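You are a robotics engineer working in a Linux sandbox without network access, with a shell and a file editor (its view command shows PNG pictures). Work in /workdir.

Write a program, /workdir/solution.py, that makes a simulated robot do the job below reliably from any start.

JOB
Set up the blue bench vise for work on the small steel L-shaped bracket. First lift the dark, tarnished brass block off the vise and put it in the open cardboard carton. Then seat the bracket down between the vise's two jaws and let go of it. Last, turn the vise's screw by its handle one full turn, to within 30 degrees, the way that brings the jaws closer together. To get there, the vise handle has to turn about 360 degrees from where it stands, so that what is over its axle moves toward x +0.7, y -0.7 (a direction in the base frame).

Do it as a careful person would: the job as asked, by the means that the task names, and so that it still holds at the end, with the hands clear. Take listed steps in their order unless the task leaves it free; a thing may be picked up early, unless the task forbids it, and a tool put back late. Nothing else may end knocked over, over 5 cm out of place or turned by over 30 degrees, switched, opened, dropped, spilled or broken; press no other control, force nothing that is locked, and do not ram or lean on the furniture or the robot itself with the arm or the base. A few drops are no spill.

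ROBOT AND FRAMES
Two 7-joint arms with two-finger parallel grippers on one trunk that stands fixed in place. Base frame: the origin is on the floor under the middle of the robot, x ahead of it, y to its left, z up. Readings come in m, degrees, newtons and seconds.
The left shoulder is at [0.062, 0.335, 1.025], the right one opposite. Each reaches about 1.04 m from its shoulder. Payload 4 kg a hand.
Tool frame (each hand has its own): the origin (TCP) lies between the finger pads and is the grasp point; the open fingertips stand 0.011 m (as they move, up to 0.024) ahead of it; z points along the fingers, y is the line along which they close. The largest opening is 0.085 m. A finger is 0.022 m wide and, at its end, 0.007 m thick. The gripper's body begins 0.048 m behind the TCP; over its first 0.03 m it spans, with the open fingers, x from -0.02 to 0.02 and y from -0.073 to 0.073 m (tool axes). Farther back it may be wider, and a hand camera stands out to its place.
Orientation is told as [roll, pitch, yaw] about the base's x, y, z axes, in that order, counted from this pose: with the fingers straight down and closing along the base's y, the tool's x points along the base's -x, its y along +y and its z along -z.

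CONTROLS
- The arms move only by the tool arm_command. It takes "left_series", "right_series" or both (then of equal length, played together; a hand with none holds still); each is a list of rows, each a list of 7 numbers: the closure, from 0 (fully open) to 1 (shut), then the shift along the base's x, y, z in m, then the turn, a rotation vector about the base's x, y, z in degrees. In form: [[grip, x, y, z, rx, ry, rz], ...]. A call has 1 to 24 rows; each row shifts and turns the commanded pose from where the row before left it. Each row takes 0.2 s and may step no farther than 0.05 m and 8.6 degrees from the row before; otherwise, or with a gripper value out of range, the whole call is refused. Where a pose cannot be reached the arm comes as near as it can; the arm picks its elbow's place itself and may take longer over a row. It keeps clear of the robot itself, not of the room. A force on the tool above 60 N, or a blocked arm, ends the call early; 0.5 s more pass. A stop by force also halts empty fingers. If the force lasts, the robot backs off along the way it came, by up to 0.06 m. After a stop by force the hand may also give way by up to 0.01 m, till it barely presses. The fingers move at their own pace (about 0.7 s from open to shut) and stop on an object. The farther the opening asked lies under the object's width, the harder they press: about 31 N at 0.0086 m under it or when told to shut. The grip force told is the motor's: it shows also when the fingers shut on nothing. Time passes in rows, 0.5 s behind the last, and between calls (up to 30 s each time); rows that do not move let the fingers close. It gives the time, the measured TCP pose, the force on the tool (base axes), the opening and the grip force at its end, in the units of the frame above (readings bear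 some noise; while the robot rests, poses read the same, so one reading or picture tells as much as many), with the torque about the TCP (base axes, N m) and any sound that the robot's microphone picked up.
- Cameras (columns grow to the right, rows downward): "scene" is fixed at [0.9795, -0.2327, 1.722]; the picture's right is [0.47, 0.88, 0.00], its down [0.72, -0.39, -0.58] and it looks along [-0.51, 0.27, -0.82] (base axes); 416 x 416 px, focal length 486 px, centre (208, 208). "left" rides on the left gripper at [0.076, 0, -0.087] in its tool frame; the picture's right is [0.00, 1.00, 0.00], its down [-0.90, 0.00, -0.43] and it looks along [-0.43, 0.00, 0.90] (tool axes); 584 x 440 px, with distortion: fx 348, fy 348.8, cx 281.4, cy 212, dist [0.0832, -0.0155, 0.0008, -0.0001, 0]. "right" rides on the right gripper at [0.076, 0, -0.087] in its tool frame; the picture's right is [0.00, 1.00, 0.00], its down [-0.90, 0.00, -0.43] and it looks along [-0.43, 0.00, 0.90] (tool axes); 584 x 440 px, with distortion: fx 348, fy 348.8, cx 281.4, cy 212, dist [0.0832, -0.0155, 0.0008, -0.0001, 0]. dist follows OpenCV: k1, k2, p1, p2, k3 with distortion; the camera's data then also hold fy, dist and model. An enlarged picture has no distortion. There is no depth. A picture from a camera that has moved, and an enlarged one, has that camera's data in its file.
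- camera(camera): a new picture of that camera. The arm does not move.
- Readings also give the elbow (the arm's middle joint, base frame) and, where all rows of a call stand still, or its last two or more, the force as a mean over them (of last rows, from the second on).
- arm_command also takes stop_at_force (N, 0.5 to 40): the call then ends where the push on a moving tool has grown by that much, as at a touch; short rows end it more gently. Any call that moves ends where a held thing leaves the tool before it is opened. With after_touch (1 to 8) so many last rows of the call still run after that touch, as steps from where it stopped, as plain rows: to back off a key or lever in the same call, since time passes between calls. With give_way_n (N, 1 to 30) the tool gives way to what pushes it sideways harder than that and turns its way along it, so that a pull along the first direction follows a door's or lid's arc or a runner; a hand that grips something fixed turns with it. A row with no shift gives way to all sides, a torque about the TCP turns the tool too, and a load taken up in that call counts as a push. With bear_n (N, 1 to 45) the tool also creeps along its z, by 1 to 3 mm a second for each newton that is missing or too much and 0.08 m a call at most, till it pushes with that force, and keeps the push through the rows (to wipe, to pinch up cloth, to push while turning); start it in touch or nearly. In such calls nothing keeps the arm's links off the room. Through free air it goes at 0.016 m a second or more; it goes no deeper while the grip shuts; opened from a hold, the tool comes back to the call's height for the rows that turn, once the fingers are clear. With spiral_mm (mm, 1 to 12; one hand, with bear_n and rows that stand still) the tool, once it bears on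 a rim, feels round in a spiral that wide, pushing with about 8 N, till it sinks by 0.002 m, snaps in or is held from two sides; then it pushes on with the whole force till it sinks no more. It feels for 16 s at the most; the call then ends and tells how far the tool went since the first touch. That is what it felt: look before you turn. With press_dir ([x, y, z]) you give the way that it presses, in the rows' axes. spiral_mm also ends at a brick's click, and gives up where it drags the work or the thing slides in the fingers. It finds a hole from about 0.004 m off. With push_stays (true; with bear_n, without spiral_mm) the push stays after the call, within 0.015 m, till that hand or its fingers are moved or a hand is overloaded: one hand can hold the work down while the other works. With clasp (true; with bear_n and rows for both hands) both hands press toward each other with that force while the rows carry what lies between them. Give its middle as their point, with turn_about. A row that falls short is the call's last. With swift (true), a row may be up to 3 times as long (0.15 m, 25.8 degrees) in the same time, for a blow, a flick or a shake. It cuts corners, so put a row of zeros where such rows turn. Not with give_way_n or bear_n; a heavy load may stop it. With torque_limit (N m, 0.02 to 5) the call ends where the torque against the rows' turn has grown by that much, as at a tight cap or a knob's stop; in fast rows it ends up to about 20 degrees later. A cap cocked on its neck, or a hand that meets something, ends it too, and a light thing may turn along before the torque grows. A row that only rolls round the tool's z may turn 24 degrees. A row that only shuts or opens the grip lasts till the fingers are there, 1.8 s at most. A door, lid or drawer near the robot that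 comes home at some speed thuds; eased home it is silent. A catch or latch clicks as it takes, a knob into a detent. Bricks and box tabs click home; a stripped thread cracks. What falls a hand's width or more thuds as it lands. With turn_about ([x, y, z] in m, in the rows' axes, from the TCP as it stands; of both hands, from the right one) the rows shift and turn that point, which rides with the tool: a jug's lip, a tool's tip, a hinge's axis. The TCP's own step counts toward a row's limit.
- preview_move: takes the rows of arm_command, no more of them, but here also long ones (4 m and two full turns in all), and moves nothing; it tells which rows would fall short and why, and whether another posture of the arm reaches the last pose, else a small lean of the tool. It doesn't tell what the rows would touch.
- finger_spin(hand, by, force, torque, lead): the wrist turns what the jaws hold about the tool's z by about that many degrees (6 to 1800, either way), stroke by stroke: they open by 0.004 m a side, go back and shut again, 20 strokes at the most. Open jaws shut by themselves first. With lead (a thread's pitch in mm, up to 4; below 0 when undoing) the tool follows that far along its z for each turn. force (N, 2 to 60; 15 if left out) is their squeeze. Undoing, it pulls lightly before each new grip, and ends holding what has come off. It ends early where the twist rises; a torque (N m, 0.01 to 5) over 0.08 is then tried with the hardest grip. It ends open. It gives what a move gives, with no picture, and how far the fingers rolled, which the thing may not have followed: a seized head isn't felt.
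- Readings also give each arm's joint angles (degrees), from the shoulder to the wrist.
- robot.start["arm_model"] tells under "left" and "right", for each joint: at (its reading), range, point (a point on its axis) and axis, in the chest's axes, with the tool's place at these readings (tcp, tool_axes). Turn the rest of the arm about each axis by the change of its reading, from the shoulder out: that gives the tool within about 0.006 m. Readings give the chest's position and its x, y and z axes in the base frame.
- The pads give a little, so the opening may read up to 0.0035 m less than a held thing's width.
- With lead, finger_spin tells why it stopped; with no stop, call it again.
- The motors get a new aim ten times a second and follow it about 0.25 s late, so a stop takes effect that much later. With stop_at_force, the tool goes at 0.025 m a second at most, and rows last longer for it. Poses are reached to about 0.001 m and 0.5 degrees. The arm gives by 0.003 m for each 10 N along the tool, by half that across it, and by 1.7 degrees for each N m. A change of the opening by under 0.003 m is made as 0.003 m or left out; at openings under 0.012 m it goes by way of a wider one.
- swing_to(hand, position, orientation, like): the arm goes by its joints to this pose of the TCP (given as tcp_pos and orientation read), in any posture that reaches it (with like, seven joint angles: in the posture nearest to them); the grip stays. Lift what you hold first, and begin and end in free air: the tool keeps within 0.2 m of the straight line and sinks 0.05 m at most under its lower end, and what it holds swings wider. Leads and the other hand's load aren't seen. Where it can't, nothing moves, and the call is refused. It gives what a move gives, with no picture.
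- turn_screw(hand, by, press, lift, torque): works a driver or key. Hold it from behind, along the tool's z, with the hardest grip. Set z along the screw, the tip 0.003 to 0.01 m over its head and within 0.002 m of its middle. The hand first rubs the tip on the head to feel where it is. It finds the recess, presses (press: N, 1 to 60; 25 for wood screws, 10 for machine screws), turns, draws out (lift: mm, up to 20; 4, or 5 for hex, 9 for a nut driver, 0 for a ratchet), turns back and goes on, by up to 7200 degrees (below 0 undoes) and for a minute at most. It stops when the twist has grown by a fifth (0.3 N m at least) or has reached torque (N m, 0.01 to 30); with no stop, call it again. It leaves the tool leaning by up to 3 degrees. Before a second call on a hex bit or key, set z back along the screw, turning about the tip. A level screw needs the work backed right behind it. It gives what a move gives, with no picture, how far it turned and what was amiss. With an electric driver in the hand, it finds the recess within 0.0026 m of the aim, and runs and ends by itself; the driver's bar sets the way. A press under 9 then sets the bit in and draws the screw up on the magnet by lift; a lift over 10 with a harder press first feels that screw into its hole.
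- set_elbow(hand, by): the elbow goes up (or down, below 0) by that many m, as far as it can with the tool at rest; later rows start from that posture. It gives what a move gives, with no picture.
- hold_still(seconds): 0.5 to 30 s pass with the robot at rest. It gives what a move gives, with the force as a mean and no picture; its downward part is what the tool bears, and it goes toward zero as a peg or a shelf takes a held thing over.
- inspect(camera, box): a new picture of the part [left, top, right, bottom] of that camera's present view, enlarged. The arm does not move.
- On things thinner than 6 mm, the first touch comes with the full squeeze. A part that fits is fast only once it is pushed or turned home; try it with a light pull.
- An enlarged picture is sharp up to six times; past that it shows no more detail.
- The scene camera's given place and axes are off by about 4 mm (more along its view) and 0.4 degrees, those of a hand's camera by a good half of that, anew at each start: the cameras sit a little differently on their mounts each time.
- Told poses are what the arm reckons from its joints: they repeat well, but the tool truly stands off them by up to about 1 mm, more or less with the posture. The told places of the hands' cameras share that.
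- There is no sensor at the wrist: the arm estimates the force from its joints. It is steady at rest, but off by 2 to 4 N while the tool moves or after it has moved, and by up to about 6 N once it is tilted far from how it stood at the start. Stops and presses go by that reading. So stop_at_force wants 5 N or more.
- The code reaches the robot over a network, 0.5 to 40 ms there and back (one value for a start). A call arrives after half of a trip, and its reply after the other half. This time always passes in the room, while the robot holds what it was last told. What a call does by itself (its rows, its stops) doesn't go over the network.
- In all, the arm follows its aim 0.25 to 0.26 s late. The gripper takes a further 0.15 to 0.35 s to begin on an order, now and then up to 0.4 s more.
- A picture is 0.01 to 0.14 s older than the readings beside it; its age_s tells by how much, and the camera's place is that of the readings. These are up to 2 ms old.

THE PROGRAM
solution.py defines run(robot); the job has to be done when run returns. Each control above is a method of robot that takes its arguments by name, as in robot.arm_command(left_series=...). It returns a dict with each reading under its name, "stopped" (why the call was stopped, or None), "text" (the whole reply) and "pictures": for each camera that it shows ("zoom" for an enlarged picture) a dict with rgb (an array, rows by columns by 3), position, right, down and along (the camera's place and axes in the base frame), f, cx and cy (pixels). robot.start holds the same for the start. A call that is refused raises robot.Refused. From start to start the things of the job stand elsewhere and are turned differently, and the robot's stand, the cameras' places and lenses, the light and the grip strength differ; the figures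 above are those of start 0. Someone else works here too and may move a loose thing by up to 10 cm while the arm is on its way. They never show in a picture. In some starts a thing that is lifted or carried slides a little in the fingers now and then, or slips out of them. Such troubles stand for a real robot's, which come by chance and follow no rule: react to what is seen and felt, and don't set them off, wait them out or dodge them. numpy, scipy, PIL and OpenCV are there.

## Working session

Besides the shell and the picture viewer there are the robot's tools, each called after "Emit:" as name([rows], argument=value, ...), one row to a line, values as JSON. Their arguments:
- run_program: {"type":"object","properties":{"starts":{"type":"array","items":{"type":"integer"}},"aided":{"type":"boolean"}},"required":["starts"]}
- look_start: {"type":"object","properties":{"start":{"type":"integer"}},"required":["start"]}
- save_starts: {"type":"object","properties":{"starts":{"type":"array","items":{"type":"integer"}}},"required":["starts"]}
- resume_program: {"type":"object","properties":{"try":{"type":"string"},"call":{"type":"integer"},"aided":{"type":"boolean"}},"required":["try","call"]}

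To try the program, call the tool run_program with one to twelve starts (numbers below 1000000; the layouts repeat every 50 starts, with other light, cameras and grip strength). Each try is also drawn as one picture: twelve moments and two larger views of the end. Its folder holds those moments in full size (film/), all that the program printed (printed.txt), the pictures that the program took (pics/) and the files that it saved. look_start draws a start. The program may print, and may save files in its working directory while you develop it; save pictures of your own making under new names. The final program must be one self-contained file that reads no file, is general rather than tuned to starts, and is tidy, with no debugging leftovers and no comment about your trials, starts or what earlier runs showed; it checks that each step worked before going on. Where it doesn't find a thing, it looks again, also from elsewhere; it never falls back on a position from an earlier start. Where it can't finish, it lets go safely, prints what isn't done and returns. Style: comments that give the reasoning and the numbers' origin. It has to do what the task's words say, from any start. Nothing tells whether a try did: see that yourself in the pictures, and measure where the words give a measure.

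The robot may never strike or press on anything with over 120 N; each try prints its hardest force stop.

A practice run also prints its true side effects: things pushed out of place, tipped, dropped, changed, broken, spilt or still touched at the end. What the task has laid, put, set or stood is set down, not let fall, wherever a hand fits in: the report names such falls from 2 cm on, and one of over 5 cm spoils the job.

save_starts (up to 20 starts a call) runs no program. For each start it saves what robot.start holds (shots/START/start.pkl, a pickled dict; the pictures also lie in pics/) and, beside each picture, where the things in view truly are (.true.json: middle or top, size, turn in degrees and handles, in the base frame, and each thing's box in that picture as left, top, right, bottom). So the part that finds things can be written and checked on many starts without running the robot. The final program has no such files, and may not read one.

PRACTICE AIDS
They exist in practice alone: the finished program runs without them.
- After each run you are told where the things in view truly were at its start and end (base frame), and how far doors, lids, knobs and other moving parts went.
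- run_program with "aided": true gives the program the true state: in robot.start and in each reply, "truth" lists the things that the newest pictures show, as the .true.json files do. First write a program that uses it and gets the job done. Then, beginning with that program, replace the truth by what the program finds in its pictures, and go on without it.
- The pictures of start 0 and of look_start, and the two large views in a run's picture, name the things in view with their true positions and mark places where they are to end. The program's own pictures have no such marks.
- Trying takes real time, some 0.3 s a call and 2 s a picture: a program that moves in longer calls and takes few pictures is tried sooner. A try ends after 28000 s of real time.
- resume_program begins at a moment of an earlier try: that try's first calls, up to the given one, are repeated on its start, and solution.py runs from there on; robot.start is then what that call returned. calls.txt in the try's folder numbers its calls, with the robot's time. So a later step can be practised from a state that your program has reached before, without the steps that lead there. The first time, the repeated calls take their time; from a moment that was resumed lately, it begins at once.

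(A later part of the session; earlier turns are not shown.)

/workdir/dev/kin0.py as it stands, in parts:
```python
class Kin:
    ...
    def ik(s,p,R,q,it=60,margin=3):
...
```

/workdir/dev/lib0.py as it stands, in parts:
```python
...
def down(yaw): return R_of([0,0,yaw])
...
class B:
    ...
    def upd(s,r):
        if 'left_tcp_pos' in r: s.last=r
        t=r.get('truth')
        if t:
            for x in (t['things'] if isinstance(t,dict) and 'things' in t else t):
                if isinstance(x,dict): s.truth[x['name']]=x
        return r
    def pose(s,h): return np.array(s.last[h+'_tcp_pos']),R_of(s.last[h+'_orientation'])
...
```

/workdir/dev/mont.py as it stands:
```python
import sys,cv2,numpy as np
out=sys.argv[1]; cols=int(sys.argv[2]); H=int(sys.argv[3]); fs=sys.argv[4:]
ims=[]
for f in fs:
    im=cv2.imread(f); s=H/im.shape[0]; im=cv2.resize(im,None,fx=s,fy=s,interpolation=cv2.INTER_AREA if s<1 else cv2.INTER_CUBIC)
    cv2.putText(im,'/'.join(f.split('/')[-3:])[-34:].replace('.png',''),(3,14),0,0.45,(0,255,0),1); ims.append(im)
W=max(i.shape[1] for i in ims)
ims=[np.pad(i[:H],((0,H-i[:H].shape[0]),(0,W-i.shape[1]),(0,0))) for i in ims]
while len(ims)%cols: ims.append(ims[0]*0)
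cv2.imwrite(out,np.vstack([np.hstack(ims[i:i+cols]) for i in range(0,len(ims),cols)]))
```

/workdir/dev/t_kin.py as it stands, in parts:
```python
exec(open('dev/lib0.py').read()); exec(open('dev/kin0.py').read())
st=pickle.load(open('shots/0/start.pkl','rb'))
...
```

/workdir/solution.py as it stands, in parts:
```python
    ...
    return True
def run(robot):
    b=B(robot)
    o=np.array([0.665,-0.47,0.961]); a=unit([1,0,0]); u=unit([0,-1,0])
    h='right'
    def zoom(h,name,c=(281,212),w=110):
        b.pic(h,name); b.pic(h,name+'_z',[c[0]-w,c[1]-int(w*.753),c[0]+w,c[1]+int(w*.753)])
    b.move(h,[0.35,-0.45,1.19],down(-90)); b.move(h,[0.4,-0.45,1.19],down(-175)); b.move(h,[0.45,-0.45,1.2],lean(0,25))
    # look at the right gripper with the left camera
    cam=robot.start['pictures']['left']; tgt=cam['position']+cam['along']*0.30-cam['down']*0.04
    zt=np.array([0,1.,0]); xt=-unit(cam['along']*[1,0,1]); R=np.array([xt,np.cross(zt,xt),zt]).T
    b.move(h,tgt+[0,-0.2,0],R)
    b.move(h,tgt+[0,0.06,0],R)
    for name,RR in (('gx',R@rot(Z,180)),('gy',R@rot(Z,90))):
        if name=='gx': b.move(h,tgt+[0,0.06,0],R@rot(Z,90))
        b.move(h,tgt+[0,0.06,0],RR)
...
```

View /workdir/dev/m1.png

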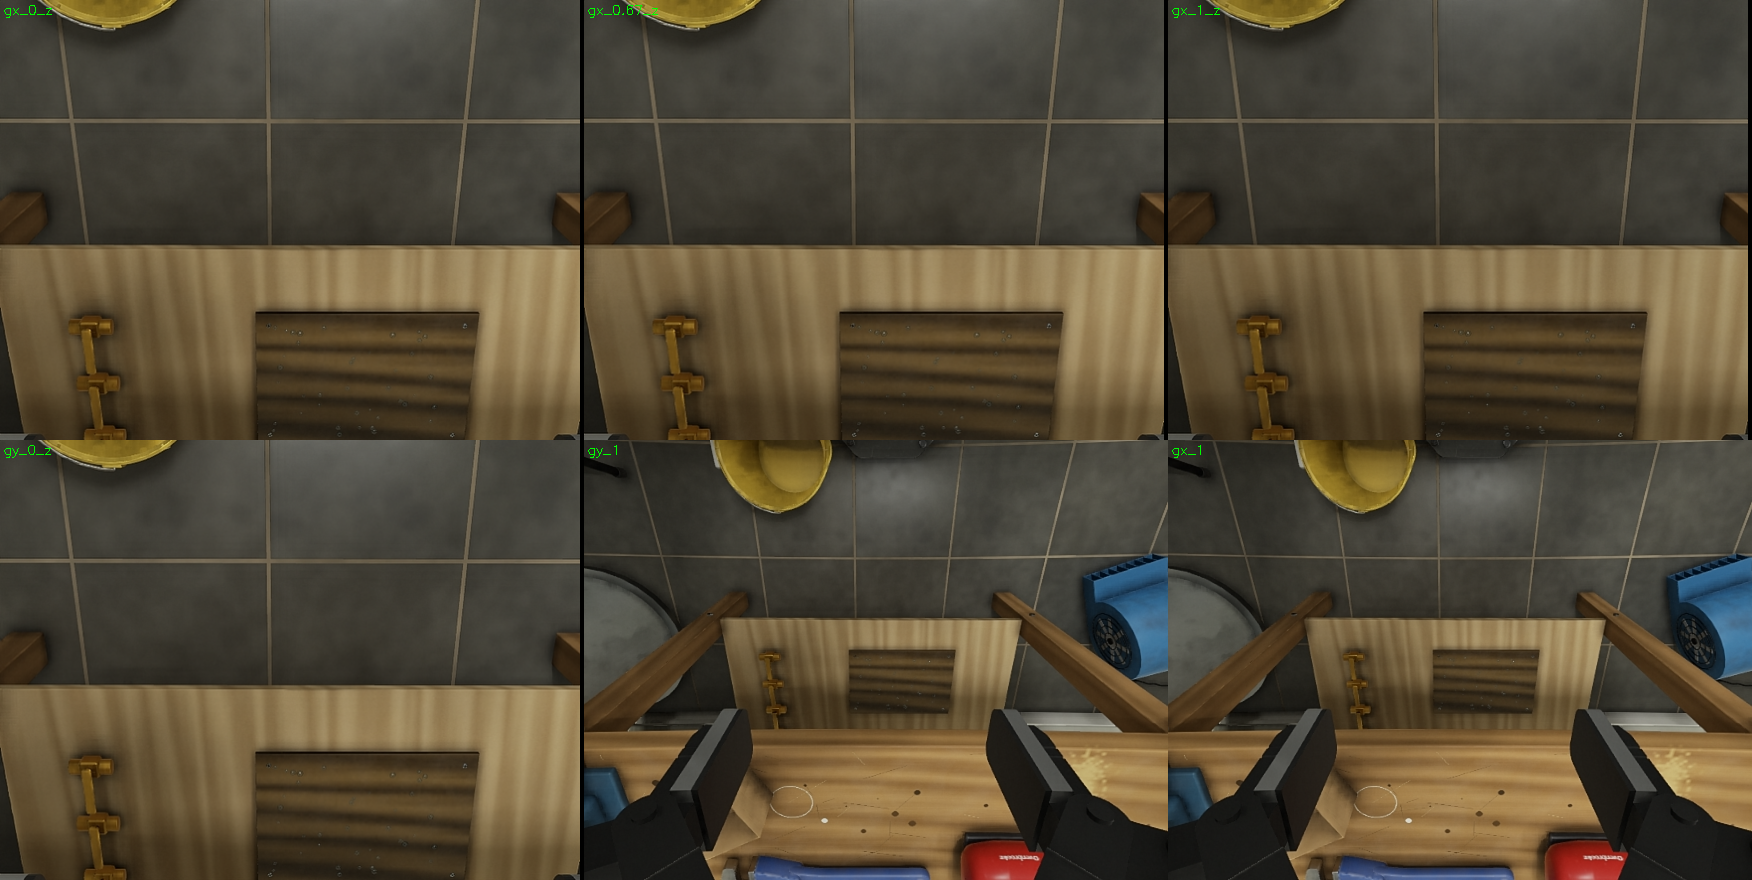

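```bash
cd /workdir; python3 - <<'E'
import pickle
for s in range(35):
    d=pickle.load(open(f'shots/{s}/start.pkl','rb'))
    print(s,d['left_joint angles'],d['left_orientation'],d['right_joint angles'],d['right_orientation'],[ (p['rgb'].shape[:2],round(p['f'])) for p in d['pictures'].values()])
E
```

```text
0 [21.4, 5.1, -13.0, 74.9, 1.1, 100.2, 146.0] [0.0, 0.0, -0.1] [29.7, 6.0, -4.1, 69.2, 0.4, 104.8, 146.2] [0.0, 0.0, -0.2] [((416, 416), 486), ((440, 584), 348), ((440, 584), 348)]
1 [-31.0, -3.2, -8.2, 83.1, -0.4, 100.0, -157.3] [0.0, 0.0, 0.1] [52.7, 27.4, 5.2, 43.7, -2.5, 108.9, 131.1] [0.0, -0.1, 0.0] [((416, 416), 436), ((440, 584), 348), ((440, 584), 348)]
2 [28.4, 6.3, -5.9, 68.0, 0.7, 105.7, 146.0] [0.0, -0.1, 0.0] [35.1, 8.3, -0.9, 71.0, 0.1, 100.7, 144.1] [0.0, 0.0, 0.0] [((416, 416), 472), ((440, 584), 348), ((440, 584), 348)]
3 [-108.2, -9.6, -69.5, 82.0, -9.2, 101.3, -142.8] [0.0, 0.1, 0.0] [45.6, 26.3, -4.8, 39.1, 2.2, 114.6, 131.0] [0.1, 0.1, 0.1] [((416, 416), 384), ((440, 584), 348), ((440, 584), 348)]
4 [33.4, 9.2, -3.1, 65.3, 0.5, 105.6, 143.7] [0.0, 0.0, 0.0] [32.7, 3.8, 0.6, 76.2, -0.1, 100.0, 147.9] [0.0, 0.0, 0.0] [((416, 416), 405), ((440, 584), 348), ((440, 584), 348)]
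5 [29.5, 0.7, 0.1, 79.5, 0.0, 99.9, 150.5] [0.0, 0.0, 0.0] [30.4, 7.7, -5.8, 71.8, 0.8, 100.6, 143.9] [-0.1, 0.0, -0.1] [((416, 416), 436), ((440, 584), 348), ((440, 584), 348)]
6 [30.0, 6.9, -5.5, 72.6, 0.6, 100.4, 144.8] [-0.1, 0.0, -0.2] [27.0, 6.2, -7.4, 69.3, 0.8, 104.6, 145.7] [0.0, 0.0, -0.1] [((416, 416), 460), ((440, 584), 348), ((440, 584), 348)]
7 [31.7, 5.8, -2.3, 73.9, 0.3, 100.3, 146.0] [0.0, 0.0, 0.0] [29.9, 0.1, 0.9, 80.0, 0.1, 99.8, 151.0] [0.0, -0.1, 0.0] [((416, 416), 473), ((440, 584), 348), ((440, 584), 348)]
8 [-7.3, -1.0, 11.5, 73.2, 0.2, 107.8, -161.1] [-0.1, 0.0, -0.1] [42.8, 38.4, 1.8, 24.1, -1.2, 117.5, 138.0] [0.0, -0.1, 0.0] [((416, 416), 414), ((440, 584), 348), ((440, 584), 348)]
9 [30.9, 3.3, -0.8, 76.7, 0.0, 100.0, 148.4] [0.0, 0.0, 0.0] [29.9, 3.8, -2.3, 76.2, 0.2, 100.0, 147.8] [0.0, 0.0, -0.1] [((416, 416), 419), ((440, 584), 348), ((440, 584), 348)]
10 [30.7, 3.7, -1.4, 76.3, 0.1, 100.0, 148.0] [0.0, 0.1, 0.0] [32.4, 4.3, -0.1, 75.6, 0.0, 100.1, 147.5] [0.0, 0.0, 0.0] [((416, 416), 459), ((440, 584), 348), ((440, 584), 348)]
11 [33.4, 9.9, -4.7, 69.1, 0.8, 101.0, 142.1] [0.0, 0.0, 0.0] [31.0, 0.5, 1.7, 79.6, 0.0, 99.9, 150.7] [0.0, 0.0, 0.0] [((416, 416), 477), ((440, 584), 348), ((440, 584), 348)]
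12 [26.0, 7.2, -10.3, 72.5, 1.3, 100.4, 144.0] [0.0, 0.0, 0.0] [-47.3, 18.1, -86.1, 75.1, 18.5, 102.9, 145.7] [0.0, 0.0, -0.1] [((416, 416), 483), ((440, 584), 348), ((440, 584), 348)]
13 [29.6, 3.4, -1.4, 70.7, 0.1, 105.8, 149.0] [0.0, 0.0, 0.0] [32.0, 5.8, -0.7, 66.0, 0.1, 108.1, 147.3] [0.0, -0.1, -0.1] [((416, 416), 404), ((440, 584), 348), ((440, 584), 348)]
14 [54.0, 29.4, 5.7, 40.4, -3.0, 110.2, 130.0] [0.0, 0.0, 0.0] [-48.3, -5.1, -18.3, 84.6, -1.6, 100.2, -150.2] [0.0, 0.0, 0.0] [((416, 416), 463), ((440, 584), 348), ((440, 584), 348)]
15 [47.2, 24.7, 1.6, 40.4, -0.7, 114.9, 133.9] [0.0, 0.0, 0.0] [-68.4, 4.6, 4.9, 75.4, -0.3, 100.2, -106.6] [0.1, 0.1, 0.2] [((416, 416), 572), ((440, 584), 348), ((440, 584), 348)]
16 [30.9, 1.8, 0.5, 78.3, 0.0, 99.9, 149.7] [0.0, 0.0, 0.0] [30.3, 2.4, -0.6, 77.6, 0.0, 100.0, 149.0] [0.0, 0.0, 0.0] [((416, 416), 461), ((440, 584), 348), ((440, 584), 348)]
17 [33.3, 9.8, -3.6, 63.0, 0.5, 107.1, 143.4] [-0.1, 0.0, 0.0] [31.8, 4.4, -0.1, 70.1, 0.0, 105.5, 148.0] [0.1, -0.1, -0.1] [((416, 416), 457), ((440, 584), 348), ((440, 584), 348)]
18 [30.4, 7.7, -5.8, 71.8, 0.8, 100.6, 144.0] [0.0, 0.0, 0.0] [30.9, 2.0, 0.3, 78.1, 0.1, 99.9, 149.4] [0.0, 0.0, 0.0] [((416, 416), 492), ((440, 584), 348), ((440, 584), 348)]
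19 [28.0, 2.8, -2.7, 73.0, 0.1, 104.2, 149.3] [0.0, 0.0, 0.0] [29.1, 1.1, 0.6, 71.0, 0.0, 107.8, 151.4] [0.0, 0.0, 0.0] [((416, 416), 520), ((440, 584), 348), ((440, 584), 348)]
20 [32.9, 3.2, 1.4, 76.9, 0.0, 100.0, 148.5] [0.1, 0.0, 0.0] [32.1, 3.8, 0.0, 76.2, 0.0, 100.0, 147.9] [0.0, 0.0, 0.0] [((416, 416), 414), ((440, 584), 348), ((440, 584), 348)]
21 [33.4, 9.0, -2.6, 64.5, 0.4, 106.5, 144.1] [0.0, 0.0, 0.0] [31.0, 0.2, 2.0, 80.0, 0.0, 99.9, 151.0] [0.0, 0.0, 0.0] [((416, 416), 456), ((440, 584), 348), ((440, 584), 348)]
22 [39.1, 12.5, -0.2, 65.7, 0.1, 101.7, 140.7] [0.0, 0.0, 0.0] [27.2, -1.3, -0.5, 81.4, 0.0, 99.9, 152.3] [0.0, 0.0, 0.0] [((416, 416), 502), ((440, 584), 348), ((440, 584), 348)]
23 [26.9, 0.7, -2.6, 79.4, 0.1, 99.9, 150.5] [0.0, 0.0, -0.1] [37.4, 11.2, -1.0, 67.6, 0.3, 101.4, 141.8] [-0.1, 0.0, 0.1] [((416, 416), 379), ((440, 584), 348), ((440, 584), 348)]
24 [32.9, 4.8, 0.5, 71.3, -0.1, 103.9, 147.6] [0.0, 0.1, 0.0] [28.1, -0.8, -0.1, 81.0, 0.1, 99.9, 151.9] [-0.1, 0.1, 0.1] [((416, 416), 416), ((440, 584), 348), ((440, 584), 348)]
25 [-12.4, -0.5, 5.4, 73.6, 0.0, 106.8, -162.3] [0.0, -0.2, 0.1] [39.0, 33.0, -1.4, 34.3, 0.8, 112.7, 140.2] [0.0, 0.0, 0.0] [((416, 416), 417), ((440, 584), 348), ((440, 584), 348)]
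26 [23.7, 5.2, -10.4, 74.8, 0.9, 100.1, 146.1] [0.0, 0.0, 0.1] [31.4, 2.9, 0.8, 72.7, 0.0, 104.4, 149.3] [0.0, 0.0, 0.0] [((416, 416), 461), ((440, 584), 348), ((440, 584), 348)]
27 [25.9, 4.1, -7.0, 75.8, 0.5, 100.1, 147.2] [0.0, 0.0, 0.0] [31.0, 4.1, -0.2, 68.0, 0.1, 107.8, 148.8] [0.0, -0.1, -0.1] [((416, 416), 491), ((440, 584), 348), ((440, 584), 348)]
28 [21.3, 4.2, -11.8, 75.9, 0.9, 100.0, 147.0] [0.0, 0.0, 0.0] [30.1, 8.7, -6.7, 66.6, 1.0, 104.8, 143.4] [0.0, 0.0, -0.2] [((416, 416), 460), ((440, 584), 348), ((440, 584), 348)]
29 [30.4, 5.9, -3.9, 73.9, 0.4, 100.3, 145.8] [0.0, 0.0, 0.0] [32.3, 7.7, -2.7, 66.7, 0.4, 105.7, 145.2] [0.0, 0.0, 0.0] [((416, 416), 572), ((440, 584), 348), ((440, 584), 348)]
30 [-26.9, -3.1, -4.6, 83.2, -0.3, 100.0, -157.7] [0.0, 0.0, -0.1] [51.5, 30.5, 1.4, 33.7, -0.8, 115.8, 129.4] [0.0, 0.0, 0.0] [((416, 416), 479), ((440, 584), 348), ((440, 584), 348)]
31 [30.2, 7.2, -5.6, 72.3, 0.7, 100.4, 144.5] [0.0, -0.1, -0.1] [27.5, -0.2, -1.1, 80.4, 0.0, 99.9, 151.4] [0.0, 0.0, 0.0] [((416, 416), 476), ((440, 584), 348), ((440, 584), 348)]
32 [29.0, 3.0, -2.7, 77.0, 0.1, 100.0, 148.5] [0.0, 0.0, -0.1] [34.9, 6.1, 0.9, 73.6, 0.0, 100.3, 146.0] [0.0, -0.1, 0.0] [((416, 416), 376), ((440, 584), 348), ((440, 584), 348)]
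33 [41.7, 38.6, -3.8, 23.8, 2.7, 117.5, 136.6] [-0.1, -0.1, 0.0] [-47.9, 6.3, 27.8, 66.3, -3.1, 108.1, -105.3] [0.0, 0.0, 0.0] [((416, 416), 427), ((440, 584), 348), ((440, 584), 348)]
34 [29.0, 8.0, -7.9, 71.4, 1.1, 100.6, 143.4] [0.0, 0.0, 0.0] [70.6, -5.7, 39.7, 75.5, 4.0, 108.9, 150.2] [-0.1, -0.1, 0.0] [((416, 416), 572), ((440, 584), 348), ((440, 584), 348)]
```

```bash
cd /workdir; cat > dev/mv0.py <<'E'
def interp(p0,Ra,p1,Rb,wind=0,step=0.04,deg=8):
    za,zb=Ra[:,2],Rb[:,2]; ax=np.cross(za,zb); ang=np.arctan2(np.linalg.norm(ax),za@zb); ax=ax/(np.linalg.norm(ax)+1e-12)
    M=(Rot.from_rotvec(ax*ang).as_matrix()@Ra).T@Rb; spin=np.arctan2(M[1,0],M[0,0])+wind*2*np.pi
    n=max(1,int(np.ceil(max(np.linalg.norm(p1-p0)/step,np.degrees(np.hypot(ang,spin))/deg))))
    t=np.arange(1,n+1)[:,None]/n
    return p0+t*(p1-p0),Rot.from_rotvec(t*ax*ang).as_matrix()@Ra@Rot.from_rotvec(t*Z*spin).as_matrix()
def track(k,q,ps,Rs):
    worst=0; q=q[None]
    for p,R in zip(ps,Rs):
        q,e,_=k.ik(p,R,q,it=5,margin=0.5); worst=max(worst,e[0])
    return q[0],worst
def rows_of(g,p0,Ra,ps,Rs):
    P=np.vstack([p0,ps]); RR=np.concatenate([Ra[None],Rs])
    rv=Rot.from_matrix(RR[1:]@RR[:-1].transpose(0,2,1)).as_rotvec(degrees=True)
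    return [[g,*map(float,d),*map(float,v)] for d,v in zip(np.diff(P,axis=0),rv)]
def move(s,h,p,R=None,step=0.04,**kw):
    p=np.array(p,float); p0,Ra=s.pose(h); R=Ra if R is None else R
    k=Kin(s.r.start,h); q0=np.radians(s.last[h+'_joint angles'])
    opts=[]
    for w in (0,1,-1):
        ps,Rs=interp(p0,Ra,p,R,w,step); q,e=track(k,q0,ps,Rs); opts.append((e,w,ps,Rs,q))
        if e<0.002: break
    e,w,ps,Rs,q=min(opts,key=lambda o:o[0])
    if e>0.01: print('UNREACHABLE',h,np.round(p,3),round(e,3),np.round(np.degrees(q))); return None
    rows=rows_of(s.grip[h],p0,Ra,ps,Rs)
    for i in range(0,len(rows),24):
        r=s.upd(s.r.arm_command(**{h+'_series':rows[i:i+24]},**kw))
        if r['stopped']: print('stopped',r['stopped']); break
    p1,R1=s.pose(h)
    print('move',h,np.round(p,3),'err',np.round((p1-p)*1000,1),np.round(Rot.from_matrix(R1@R.T).as_rotvec(degrees=True),1),'pred',np.round(np.degrees(q)).astype(int),'is',np.round(s.last[h+'_joint angles']).astype(int),s.last[h+'_wrist_force'],'t',s.last['time'])
    return r
B.move=move
np.set_printoptions(suppress=True,linewidth=200)
E
python3 - <<'E'
s=open('solution.py').read()
run=s[s.index('def run(robot):'):]
run=run.replace("b.move(h,[0.35,-0.45,1.19],down(-90)); b.move(h,[0.4,-0.45,1.19],down(-175)); ","")
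run=run.replace("    # block\n","    print(b.upd(robot.set_elbow(hand=h,by=0.2))['right_joint angles'])\n")
open('solution.py','w').write(open('dev/lib0.py').read()+open('dev/kin0.py').read()+open('dev/mv0.py').read()+run)
E
```

```text
(no output)
```

Emit:
run_program(starts=[14], aided=true)

```text
start 14: the program ran to its end; ended at 87 s after 72 calls; force stops 0; side effects: none; picture: runs/006_start14/film.png
truly, at the start (base frame, m): tarnished brass manifold middle [0.665, -0.47, 1.014], turned 0.0 degrees; empty pump carton middle [0.708, -0.28, 0.925], turned -62.0 degrees; corner brace middle [0.755, -0.557, 0.902], turned 170.0 degrees; vise jaws top [0.665, -0.47, 0.961], turned -90.0 degrees; vise handle middle [0.569, -0.486, 0.923], turned to 0.0 degrees (shut 0.0, open 2880.0); vise jaw middle [0.631, -0.47, 0.963], slid to 0.0 (shut 0.0, open 0.04)
truly, at the end (base frame, m): tarnished brass manifold middle [0.668, -0.471, 1.014], turned 0.0 degrees; empty pump carton middle [0.708, -0.28, 0.925], turned -62.0 degrees; corner brace middle [0.755, -0.557, 0.902], turned 170.0 degrees; vise jaws top [0.665, -0.47, 0.961], turned -90.0 degrees; vise handle middle [0.569, -0.486, 0.925], turned to 352.0 degrees (shut 0.0, open 2880.0); vise jaw middle [0.636, -0.47, 0.963], slid to 0.0049 (shut 0.0, open 0.04)
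truly, parts that move: vise handle turns from 0 (shut) to 2880 (open) degrees: 0 at the start, 0 to 352 on the way, 352 at the end; vise jaw slides from 0 (shut) to 40 (open) mm: 0 at the start, 0 to 4.9 on the way, 4.9 at the end
2, -0.7, 0.2] t 53.5
grip 0 0.085 0.0
move right [ 0.625 -0.349  1.104] err [-0.9 -1.1 -0.2] [ 0.1 -0.5 -0.2] pred [  14   36  -21   74   67   93 -114] is [  15   36  -18   75   66   92 -114] [1.9, -0.9, 0.6] t 57.9
move right [ 0.625 -0.266  1.047] err [ -0.6 -41.5  28.4] [13.3  2.2  8.7] pred [  35   66    4   46   68  116 -118] is [  17   53  -32   63   83  116 -123] [0.3, -1.0, 3.0] t 60.3
move right [ 0.5  -0.45  1.15] err [-0.2 -0.7  0.2] [-0.4  0.  -0.3] pred [-86  25 -96  89  29  69  -9] is [-85  27 -98  89  32  70 -12] [-0.6, -0.7, 0.8] t 63.6
move right [ 0.56 -0.47  1.08] err [ 0.8  0.4 -1.5] [ 0.2  0.2 -0.1] pred [-71  33 -82  90  39  62 -15] is [-70  33 -82  90  39  61 -15] [-2.0, -0.9, 0.9] t 64.9
grip 0.5 0.0425 0.1
move right [ 0.479 -0.525  0.974] err [-0.3 -0.2 -0. ] [ 0.1 -0.  -0.1] pred [-98  28 -67 132  59  -7 -18] is [-97  27 -65 132  63  -8 -22] [-0.2, -0.5, 0.4] t 69.0
move right [ 0.531 -0.525  0.931] err [ 0.8  0.2 -0.6] [ 0.1 -0.1 -0. ] pred [-68  28 -37 130  46 -19  -9] is [-70  29 -39 130  42 -18  -5] [-1.4, -1.4, -1.1] t 70.1
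grip 1 0.016 28.6
0 None [0.5313, -0.5124, 0.8913] [1.4, -5.4, 0.9] [0.08, 0.19, 0.05] 0.0156 38.5 [[0.54, -0.513, 0.889]] [-58.8, 33.0, -27.8, 133.4, 32.9, -28.2, 4.7]
1 None [0.5312, -0.475, 0.8717] [0.1, -6.5, 0.0] [0.33, -0.13, 0.22] 0.0156 84.5 [[0.54, -0.475, 0.868]] [-49.0, 34.6, -22.9, 137.7, 23.1, -35.2, 9.8]
2 None [0.531, -0.4327, 0.8902] [-2.1, -3.1, -1.5] [0.08, -0.14, -0.11] 0.0156 132.1 [[0.54, -0.433, 0.882]] [-40.8, 29.7, -22.5, 140.5, 14.2, -35.3, 10.1]
3 None [0.5312, -0.4153, 0.9268] [-3.0, -3.5, -3.6] [0.34, 0.11, 0.0] 0.0156 170.7 [[0.54, -0.416, 0.914]] [-41.4, 21.8, -26.5, 139.0, 13.8, -26.3, 5.0]
4 None [0.5312, -0.4224, 0.9679] [-7.8, 10.4, -0.4] [0.38, 0.16, -0.05] 0.016 209.7 [[0.54, -0.422, 0.95]] [-55.6, 16.5, -39.3, 134.7, 26.7, -15.8, -6.6]
5 None [0.5327, -0.4666, 0.9919] [-11.5, 4.0, 14.8] [0.14, 0.33, -0.01] 0.016 266.9 [[0.54, -0.467, 0.978]] [-75.3, 19.3, -54.8, 130.2, 40.0, -9.8, -13.5]
6 None [0.5332, -0.5079, 0.9707] [-6.7, 1.4, 2.0] [0.09, 0.14, 0.13] 0.0156 313.9 [[0.54, -0.508, 0.963]] [-77.9, 25.7, -52.8, 128.0, 44.1, -9.8, -10.1]
7 None [0.5339, -0.524, 0.9348] [-6.7, 1.7, 7.3] [0.38, -0.14, 0.16] 0.0156 352.0 [[0.54, -0.524, 0.931]] [-71.2, 29.8, -41.5, 129.2, 41.9, -17.4, -3.9]
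grip 0.5 0.0425 0.1
move right [ 0.479 -0.525  0.974] err [ 2.1 -1.3 -3.5] [-0.4  0.5 -0.2] pred [-99  28 -68 132  57  -7 -16] is [-96  27 -64 132  60  -8 -19] [0.0, -1.1, 0.0] t 87.4
```

```bash
cd /workdir; cut -c1-220 runs/006_start14/printed.txt | grep -v "^left_"; cd runs/006_start14;  python3 ../../dev/mont.py ../../dev/m1.png 3 440 gx_0_z.png gx_0.67_z.png gx_1_z.png gy_0_z.png gy_1.png gx_1.png v_diag_z.png v_side_z.png v_crank_z.png hold.png c1.png c2.png
```

```text
move right [ 0.45 -0.45  1.2 ] err [ 0.7 -0.3 -1.3] [-0.   0.2  0.2] pred [-36  -3 -10  87 -12  74  27] is [-33  -3  -7  87 -11  74  27] [-0.7, -1.7, 0.1] t 5.2
move right [ 0.387 -0.265  0.989] err [-0.1  1.   0.7] [ 0.3  0.2 -0. ] pred [-62  59 -38 113 -42  77 174] is [-61  58 -35 113 -43  78 175] [-2.6, 0.7, 0.6] t 9.0
move right [ 0.387 -0.005  0.989] err [-0.7  0.2 -0.9] [-0.1 -0.2  0.5] pred [-43  91 -79 128 -52   9 174] is [-43  90 -79 128 -50  10 173] [-2.7, -0.2, 1.0] t 10.9
move right [ 0.387 -0.005  0.989] err [0.3 0.1 0.3] [-0.5  0.4  0.1] pred [-40  78 -67 128 -78  26 108] is [-41  80 -70 128 -74  22 104] [-3.0, 0.4, 2.4] t 13.9
move right [ 0.387 -0.005  0.989] err [ 0.2 -0.2  0.5] [-0.1 -0.1 -0. ] pred [-37  72 -60 128 -81  35  21] is [-37  71 -60 128 -82  35  21] [-3.0, -0.2, 0.8] t 16.8
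grip 0 0.085 0.0
grip 0.67 0.0281 0.0
grip 1 0.0 23.4
move right [ 0.387 -0.005  0.989] err [-0.1 -0.2 -0.2] [ 0.1 -0.2 -0.1] pred [-40  79 -68 128 -76  24 107] is [-41  80 -69 128 -75  23 107] [-2.7, 0.4, 0.3] t 23.6
grip 0 0.0846 0.1
grip 0.67 0.0277 0.0
grip 1 0.0 23.2
grip 0 0.085 0.2
move right [ 0.387 -0.265  0.989] err [ 0.   1.9 -0.3] [-0.3  0.3  0.2] pred [-77  79 -68 113 -18  60 144] is [-76  78 -68 113 -18  60 144] [-3.5, -0.4, 1.5] t 33.6
move right [ 0.45 -0.45  1.2 ] err [-1.3 -0.8 -0.5] [-0.3 -0.3 -0.1] pred [-99  -6 -63  86 -20  77  36] is [-97  -7 -61  86 -20  76  36] [-0.6, 0.0, 1.7] t 38.1
[-97.4, -6.9, -61.4, 86.3, -20.5, 76.2, 36.1]
grip 0.4 0.0511 0.0
move right [ 0.665 -0.47   1.104] err [0.  0.4 0.1] [-0.1  0.  -0.1] pred [-17  55 -46  11  42 116   8] is [-16  56 -44   9  41 118   9] [0.3, -0.4, 0.9] t 43.6
move right [ 0.665 -0.47   1.029] err [-1.   0.6  1.2] [-0.1  0.  -0.1] pred [-26  53 -48  37  37  99  -1] is [-26  52 -47  37  36  99  -1] [0.1, 0.3, 1.1] t 44.7
grip 1 0.0281 29.0
move right [ 0.665 -0.47   1.064] err [0.6 0.3 0.3] [-0.1  0.1 -0.1] pred [-23  53 -46  28  37 106   2] is [-22  53 -45  27  36 106   2] [0.1, 0.1, -1.5] t 47.5
time: 49.0
right_tcp_pos: [0.6658, -0.4697, 1.0642]
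right_orientation: [0.1, -0.1, 179.9]
right_wrist_force: [0.1, 0.0, -1.5]
right_mean force: [0.21, -0.16, -1.43]
right_torque: [-0.04, -0.12, -0.07]
right_gripper_width: 0.0281
right_finger_force: 28.6
right_joint angles: [-22.2, 52.9, -45.4, 27.3, 36.3, 106.3, 2.2]
right_elbow: [0.3649, -0.4631, 1.282]
chest position: [0.0003, -0.0, 1.0247]
chest axes: [[1.0, 0.0, -0.0001], [0.0, 1.0, 0.0001], [0.0001, -0.0001, 1.0]]
move right [ 0.665 -0.47   1.034] err [0.2 0.8 0. ] [-0.2 -0.1 -0.1] pred [-25  52 -46  36  36 100   0] is [-26  53 -48  36  37 100  -1] [-0.8, -0.3, -2.0] t 49.9
stopped stopped in row 1 (right hand): the force on the tool changed by as much as was asked; the commanded pose now lies on the row's line, as far along as the tool got
move right [ 0.665 -0.47   1.024] err [-0.1 -1.1  4.8] [ 0.5 -0.  -0.1] pred [-26  53 -49  38  37  99  -2] is [-26  53 -48  37  37 100  -1] [-0.7, -0.3, -1.9] t 51.1
grip 0.4 0.0515 0.0
move right [ 0.665 -0.47   1.104] err [ 0.   0.8 -0.1] [ 0.   0.  -0.1] pred [-17  55 -44  11  40 116   8] is [-16  56 -43   8  40 118   9] [-1.2, -0.7, 0.2] t 53.5
grip 0 0.085 0.0
move right [ 0.625 -0.349  1.104] err [-0.9 -1.1 -0.2] [ 0.1 -0.5 -0.2] pred [  14   36  -21   74   67   93 -114] is [  15   36  -18   75   66   92 -114] [1.9, -0.9, 0.6] t 57.9
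move right [ 0.625 -0.266  1.047] err [ -0.6 -41.5  28.4] [13.3  2.2  8.7] pred [  35   66    4   46   68  116 -118] is [  17   53  -32   63   83  116 -123] [0.3, -1.0, 3.0] t 60.3
move right [ 0.5  -0.45  1.15] err [-0.2 -0.7  0.2] [-0.4  0.  -0.3] pred [-86  25 -96  89  29  69  -9] is [-85  27 -98  89  32  70 -12] [-0.6, -0.7, 0.8] t 63.6
move right [ 0.56 -0.47  1.08] err [ 0.8  0.4 -1.5] [ 0.2  0.2 -0.1] pred [-71  33 -82  90  39  62 -15] is [-70  33 -82  90  39  61 -15] [-2.0, -0.9, 0.9] t 64.9
grip 0.5 0.0425 0.1
move right [ 0.479 -0.525  0.974] err [-0.3 -0.2 -0. ] [ 0.1 -0.  -0.1] pred [-98  28 -67 132  59  -7 -18] is [-97  27 -65 132  63  -8 -22] [-0.2, -0.5, 0.4] t 69.0
move right [ 0.531 -0.525  0.931] err [ 0.8  0.2 -0.6] [ 0.1 -0.1 -0. ] pred [-68  28 -37 130  46 -19  -9] is [-70  29 -39 130  42 -18  -5] [-1.4, -1.4, -1.1] t 70.1
grip 1 0.016 28.6
0 None [0.5313, -0.5124, 0.8913] [1.4, -5.4, 0.9] [0.08, 0.19, 0.05] 0.0156 38.5 [[0.54, -0.513, 0.889]] [-58.8, 33.0, -27.8, 133.4, 32.9, -28.2, 4.7]
1 None [0.5312, -0.475, 0.8717] [0.1, -6.5, 0.0] [0.33, -0.13, 0.22] 0.0156 84.5 [[0.54, -0.475, 0.868]] [-49.0, 34.6, -22.9, 137.7, 23.1, -35.2, 9.8]
2 None [0.531, -0.4327, 0.8902] [-2.1, -3.1, -1.5] [0.08, -0.14, -0.11] 0.0156 132.1 [[0.54, -0.433, 0.882]] [-40.8, 29.7, -22.5, 140.5, 14.2, -35.3, 10.1]
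3 None [0.5312, -0.4153, 0.9268] [-3.0, -3.5, -3.6] [0.34, 0.11, 0.0] 0.0156 170.7 [[0.54, -0.416, 0.914]] [-41.4, 21.8, -26.5, 139.0, 13.8, -26.3, 5.0]
4 None [0.5312, -0.4224, 0.9679] [-7.8, 10.4, -0.4] [0.38, 0.16, -0.05] 0.016 209.7 [[0.54, -0.422, 0.95]] [-55.6, 16.5, -39.3, 134.7, 26.7, -15.8, -6.6]
5 None [0.5327, -0.4666, 0.9919] [-11.5, 4.0, 14.8] [0.14, 0.33, -0.01] 0.016 266.9 [[0.54, -0.467, 0.978]] [-75.3, 19.3, -54.8, 130.2, 40.0, -9.8, -13.5]
6 None [0.5332, -0.5079, 0.9707] [-6.7, 1.4, 2.0] [0.09, 0.14, 0.13] 0.0156 313.9 [[0.54, -0.508, 0.963]] [-77.9, 25.7, -52.8, 128.0, 44.1, -9.8, -10.1]
7 None [0.5339, -0.524, 0.9348] [-6.7, 1.7, 7.3] [0.38, -0.14, 0.16] 0.0156 352.0 [[0.54, -0.524, 0.931]] [-71.2, 29.8, -41.5, 129.2, 41.9, -17.4, -3.9]
grip 0.5 0.0425 0.1
move right [ 0.479 -0.525  0.974] err [ 2.1 -1.3 -3.5] [-0.4  0.5 -0.2] pred [-99  28 -68 132  57  -7 -16] is [-96  27 -64 132  60  -8 -19] [0.0, -1.1, 0.0] t 87.4
```

View /workdir/dev/m1.png

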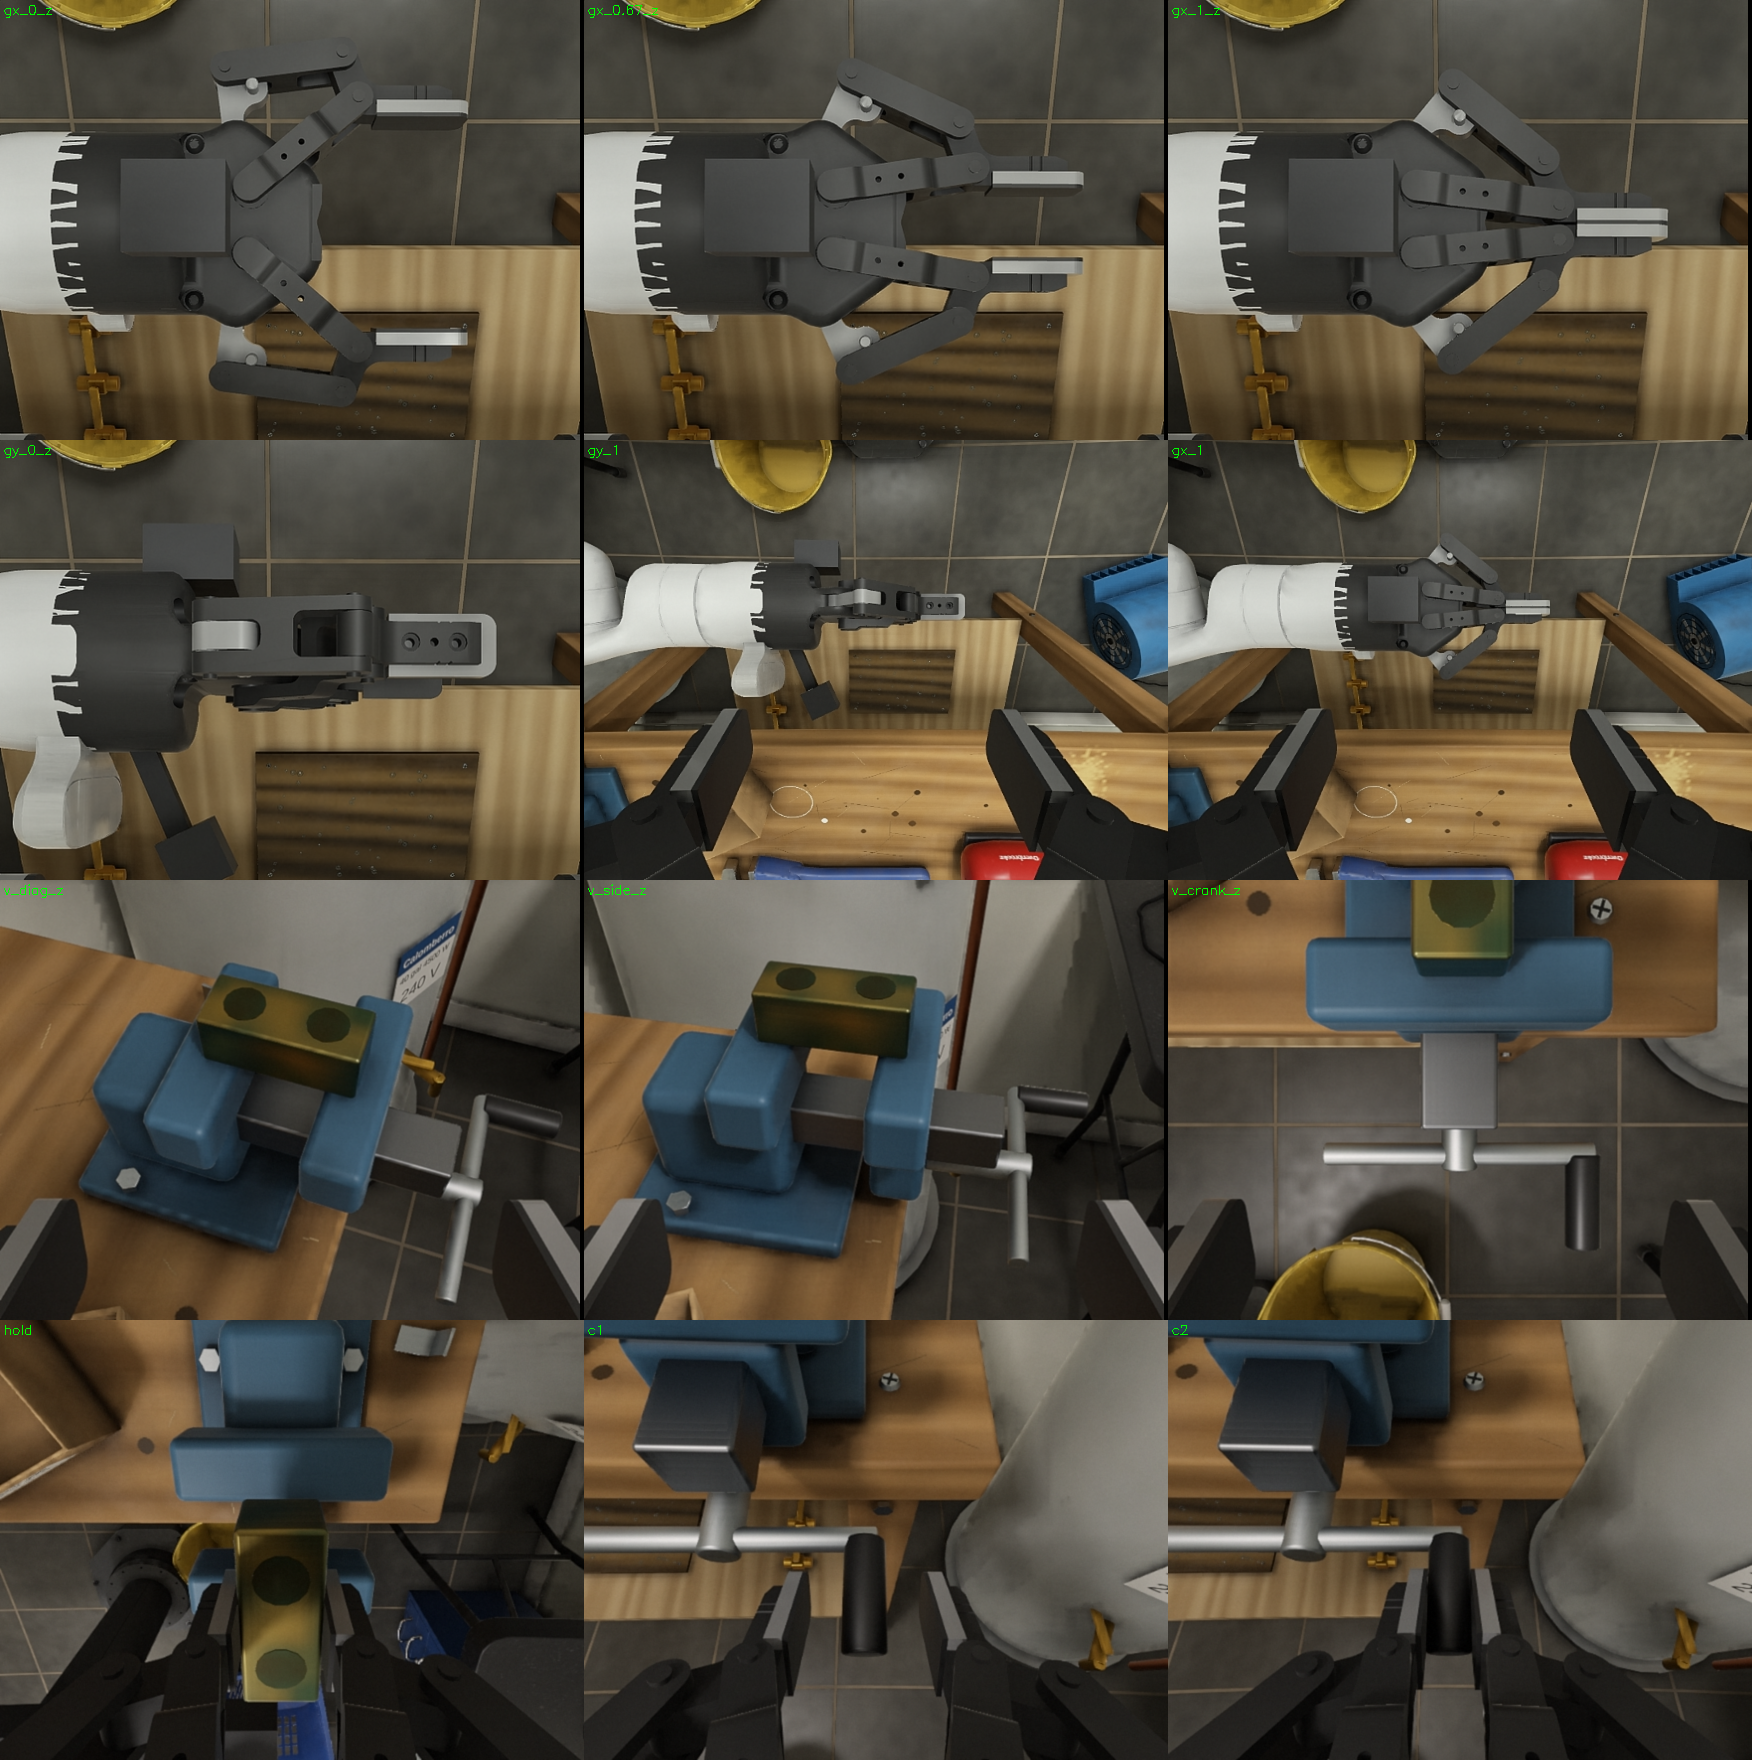

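```bash
cd /workdir; cat > dev/ov.py <<'E'
import pickle,numpy as np,cv2,itertools
def proj(p,X):
    d=np.asarray(X,float)-p['position']; z=d@p['along']
    return np.stack([p['cx']+p['f']*(d@p['right'])/z,p['cy']+p['f']*(d@p['down'])/z],-1)
ED=[(i,j) for i in range(8) for j in range(i) if bin(i^j).count('1')==1]
def draw(im,p,o,R,boxes,col=(0,255,0),s=1):
    for b in boxes:
        C=np.array(list(itertools.product(*np.reshape(b,(3,2)))))/1000
        q=(proj(p,C@R.T+o)+0.5)*s-0.5
        for i,j in ED: cv2.line(im,tuple(np.round(q[i]*16).astype(int)),tuple(np.round(q[j]*16).astype(int)),col,1,cv2.LINE_AA,4)
def big(p,s): return cv2.resize(p['rgb'][:,:,::-1],None,fx=s,fy=s,interpolation=cv2.INTER_CUBIC)
E
cat > dev/g_ov.py <<'E'
exec(open('dev/ov.py').read())
P=dict(pickle.load(open('runs/006_start14/mypics.pkl','rb')))
def grip(w):
    h=w/2; tip=11+ (np.sqrt(57.5**2-(h-5.5)**2)-44); B=[]
    for s in (1,-1):
        for x,y0,y1,z0,z1 in [(11,h,h+7,tip-38,tip),(7.5,h+7,h+13.5,tip-38,tip-5),(19.5,h,h+14,-70,tip-38),(13.5,h+14,h+31,-70,tip-44)]:
            B.append([-x,x,s*y0,s*y1,z0,z1])
    B+=[[-20,20,-73,73,-92,-62 ],[-40,40,-42,42,-300,-88],[-58,-35,-18,18,-130,-85],[40,100,-16,16,-122,-78],[40,88,-48,48,-180,-130]]
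    return B
ims=[]
for n,w in (('gx_0',85),('gx_0.67',28),('gx_1',0),('gy_0',85)):
    p=P[n+'_z']; o,R=P['pose_'+n]; im=big(p,1.5); draw(im,p,o,R,grip(w),s=1.5); ims.append(im)
cv2.imwrite('dev/m.png',np.vstack([np.hstack(ims[:2]),np.hstack(ims[2:])]))
E
python3 dev/g_ov.py
cat > dev/v_ov.py <<'E'
exec(open('dev/ov.py').read())
P=dict(pickle.load(open('runs/006_start14/mypics.pkl','rb'))); P4=dict(pickle.load(open('runs/004_start14/mypics.pkl','rb')))
o=np.array([0.665,-0.47,0.89]); R=np.array([[0,-1,0],[1,0,0],[0,0,1.]]).T
V=[[-50,50,18,46,75,110],[-50,50,-46,-18,75,110],[-31,31,22,95,12,85],[-52,52,-15,100,0,12],[-15,15,-85,22,45,71],[-31,31,-44,-20,30,75],[-60,60,-105,-95,28,38],[47,63,-145,-103,25,41],[-8,8,-108,-85,25,41]]
ims=[]
for p in (P4['v_top_z'],P4['v_front_z'],P['v_diag_z'],P['v_side_z'],P['v_crank_z'],dict(pickle.load(open('runs/003_start0/mypics.pkl','rb')))['s_z']):
    im=big(p,1.5)
    if len(ims)==5: o=np.array([0.767,-0.11,0.89]); c=.5**.5; R=np.array([[c,-c,0],[c,c,0],[0,0,1.]]).T
    draw(im,p,o,R,V,s=1.5); ims.append(np.pad(im,((0,700-im.shape[0]),(0,880-im.shape[1]),(0,0))))
cv2.imwrite('dev/m1.png',np.vstack([np.hstack(ims[:2]),np.hstack(ims[2:4]),np.hstack(ims[4:])]))
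E
python3 dev/v_ov.py
```

```text
(no output)
```

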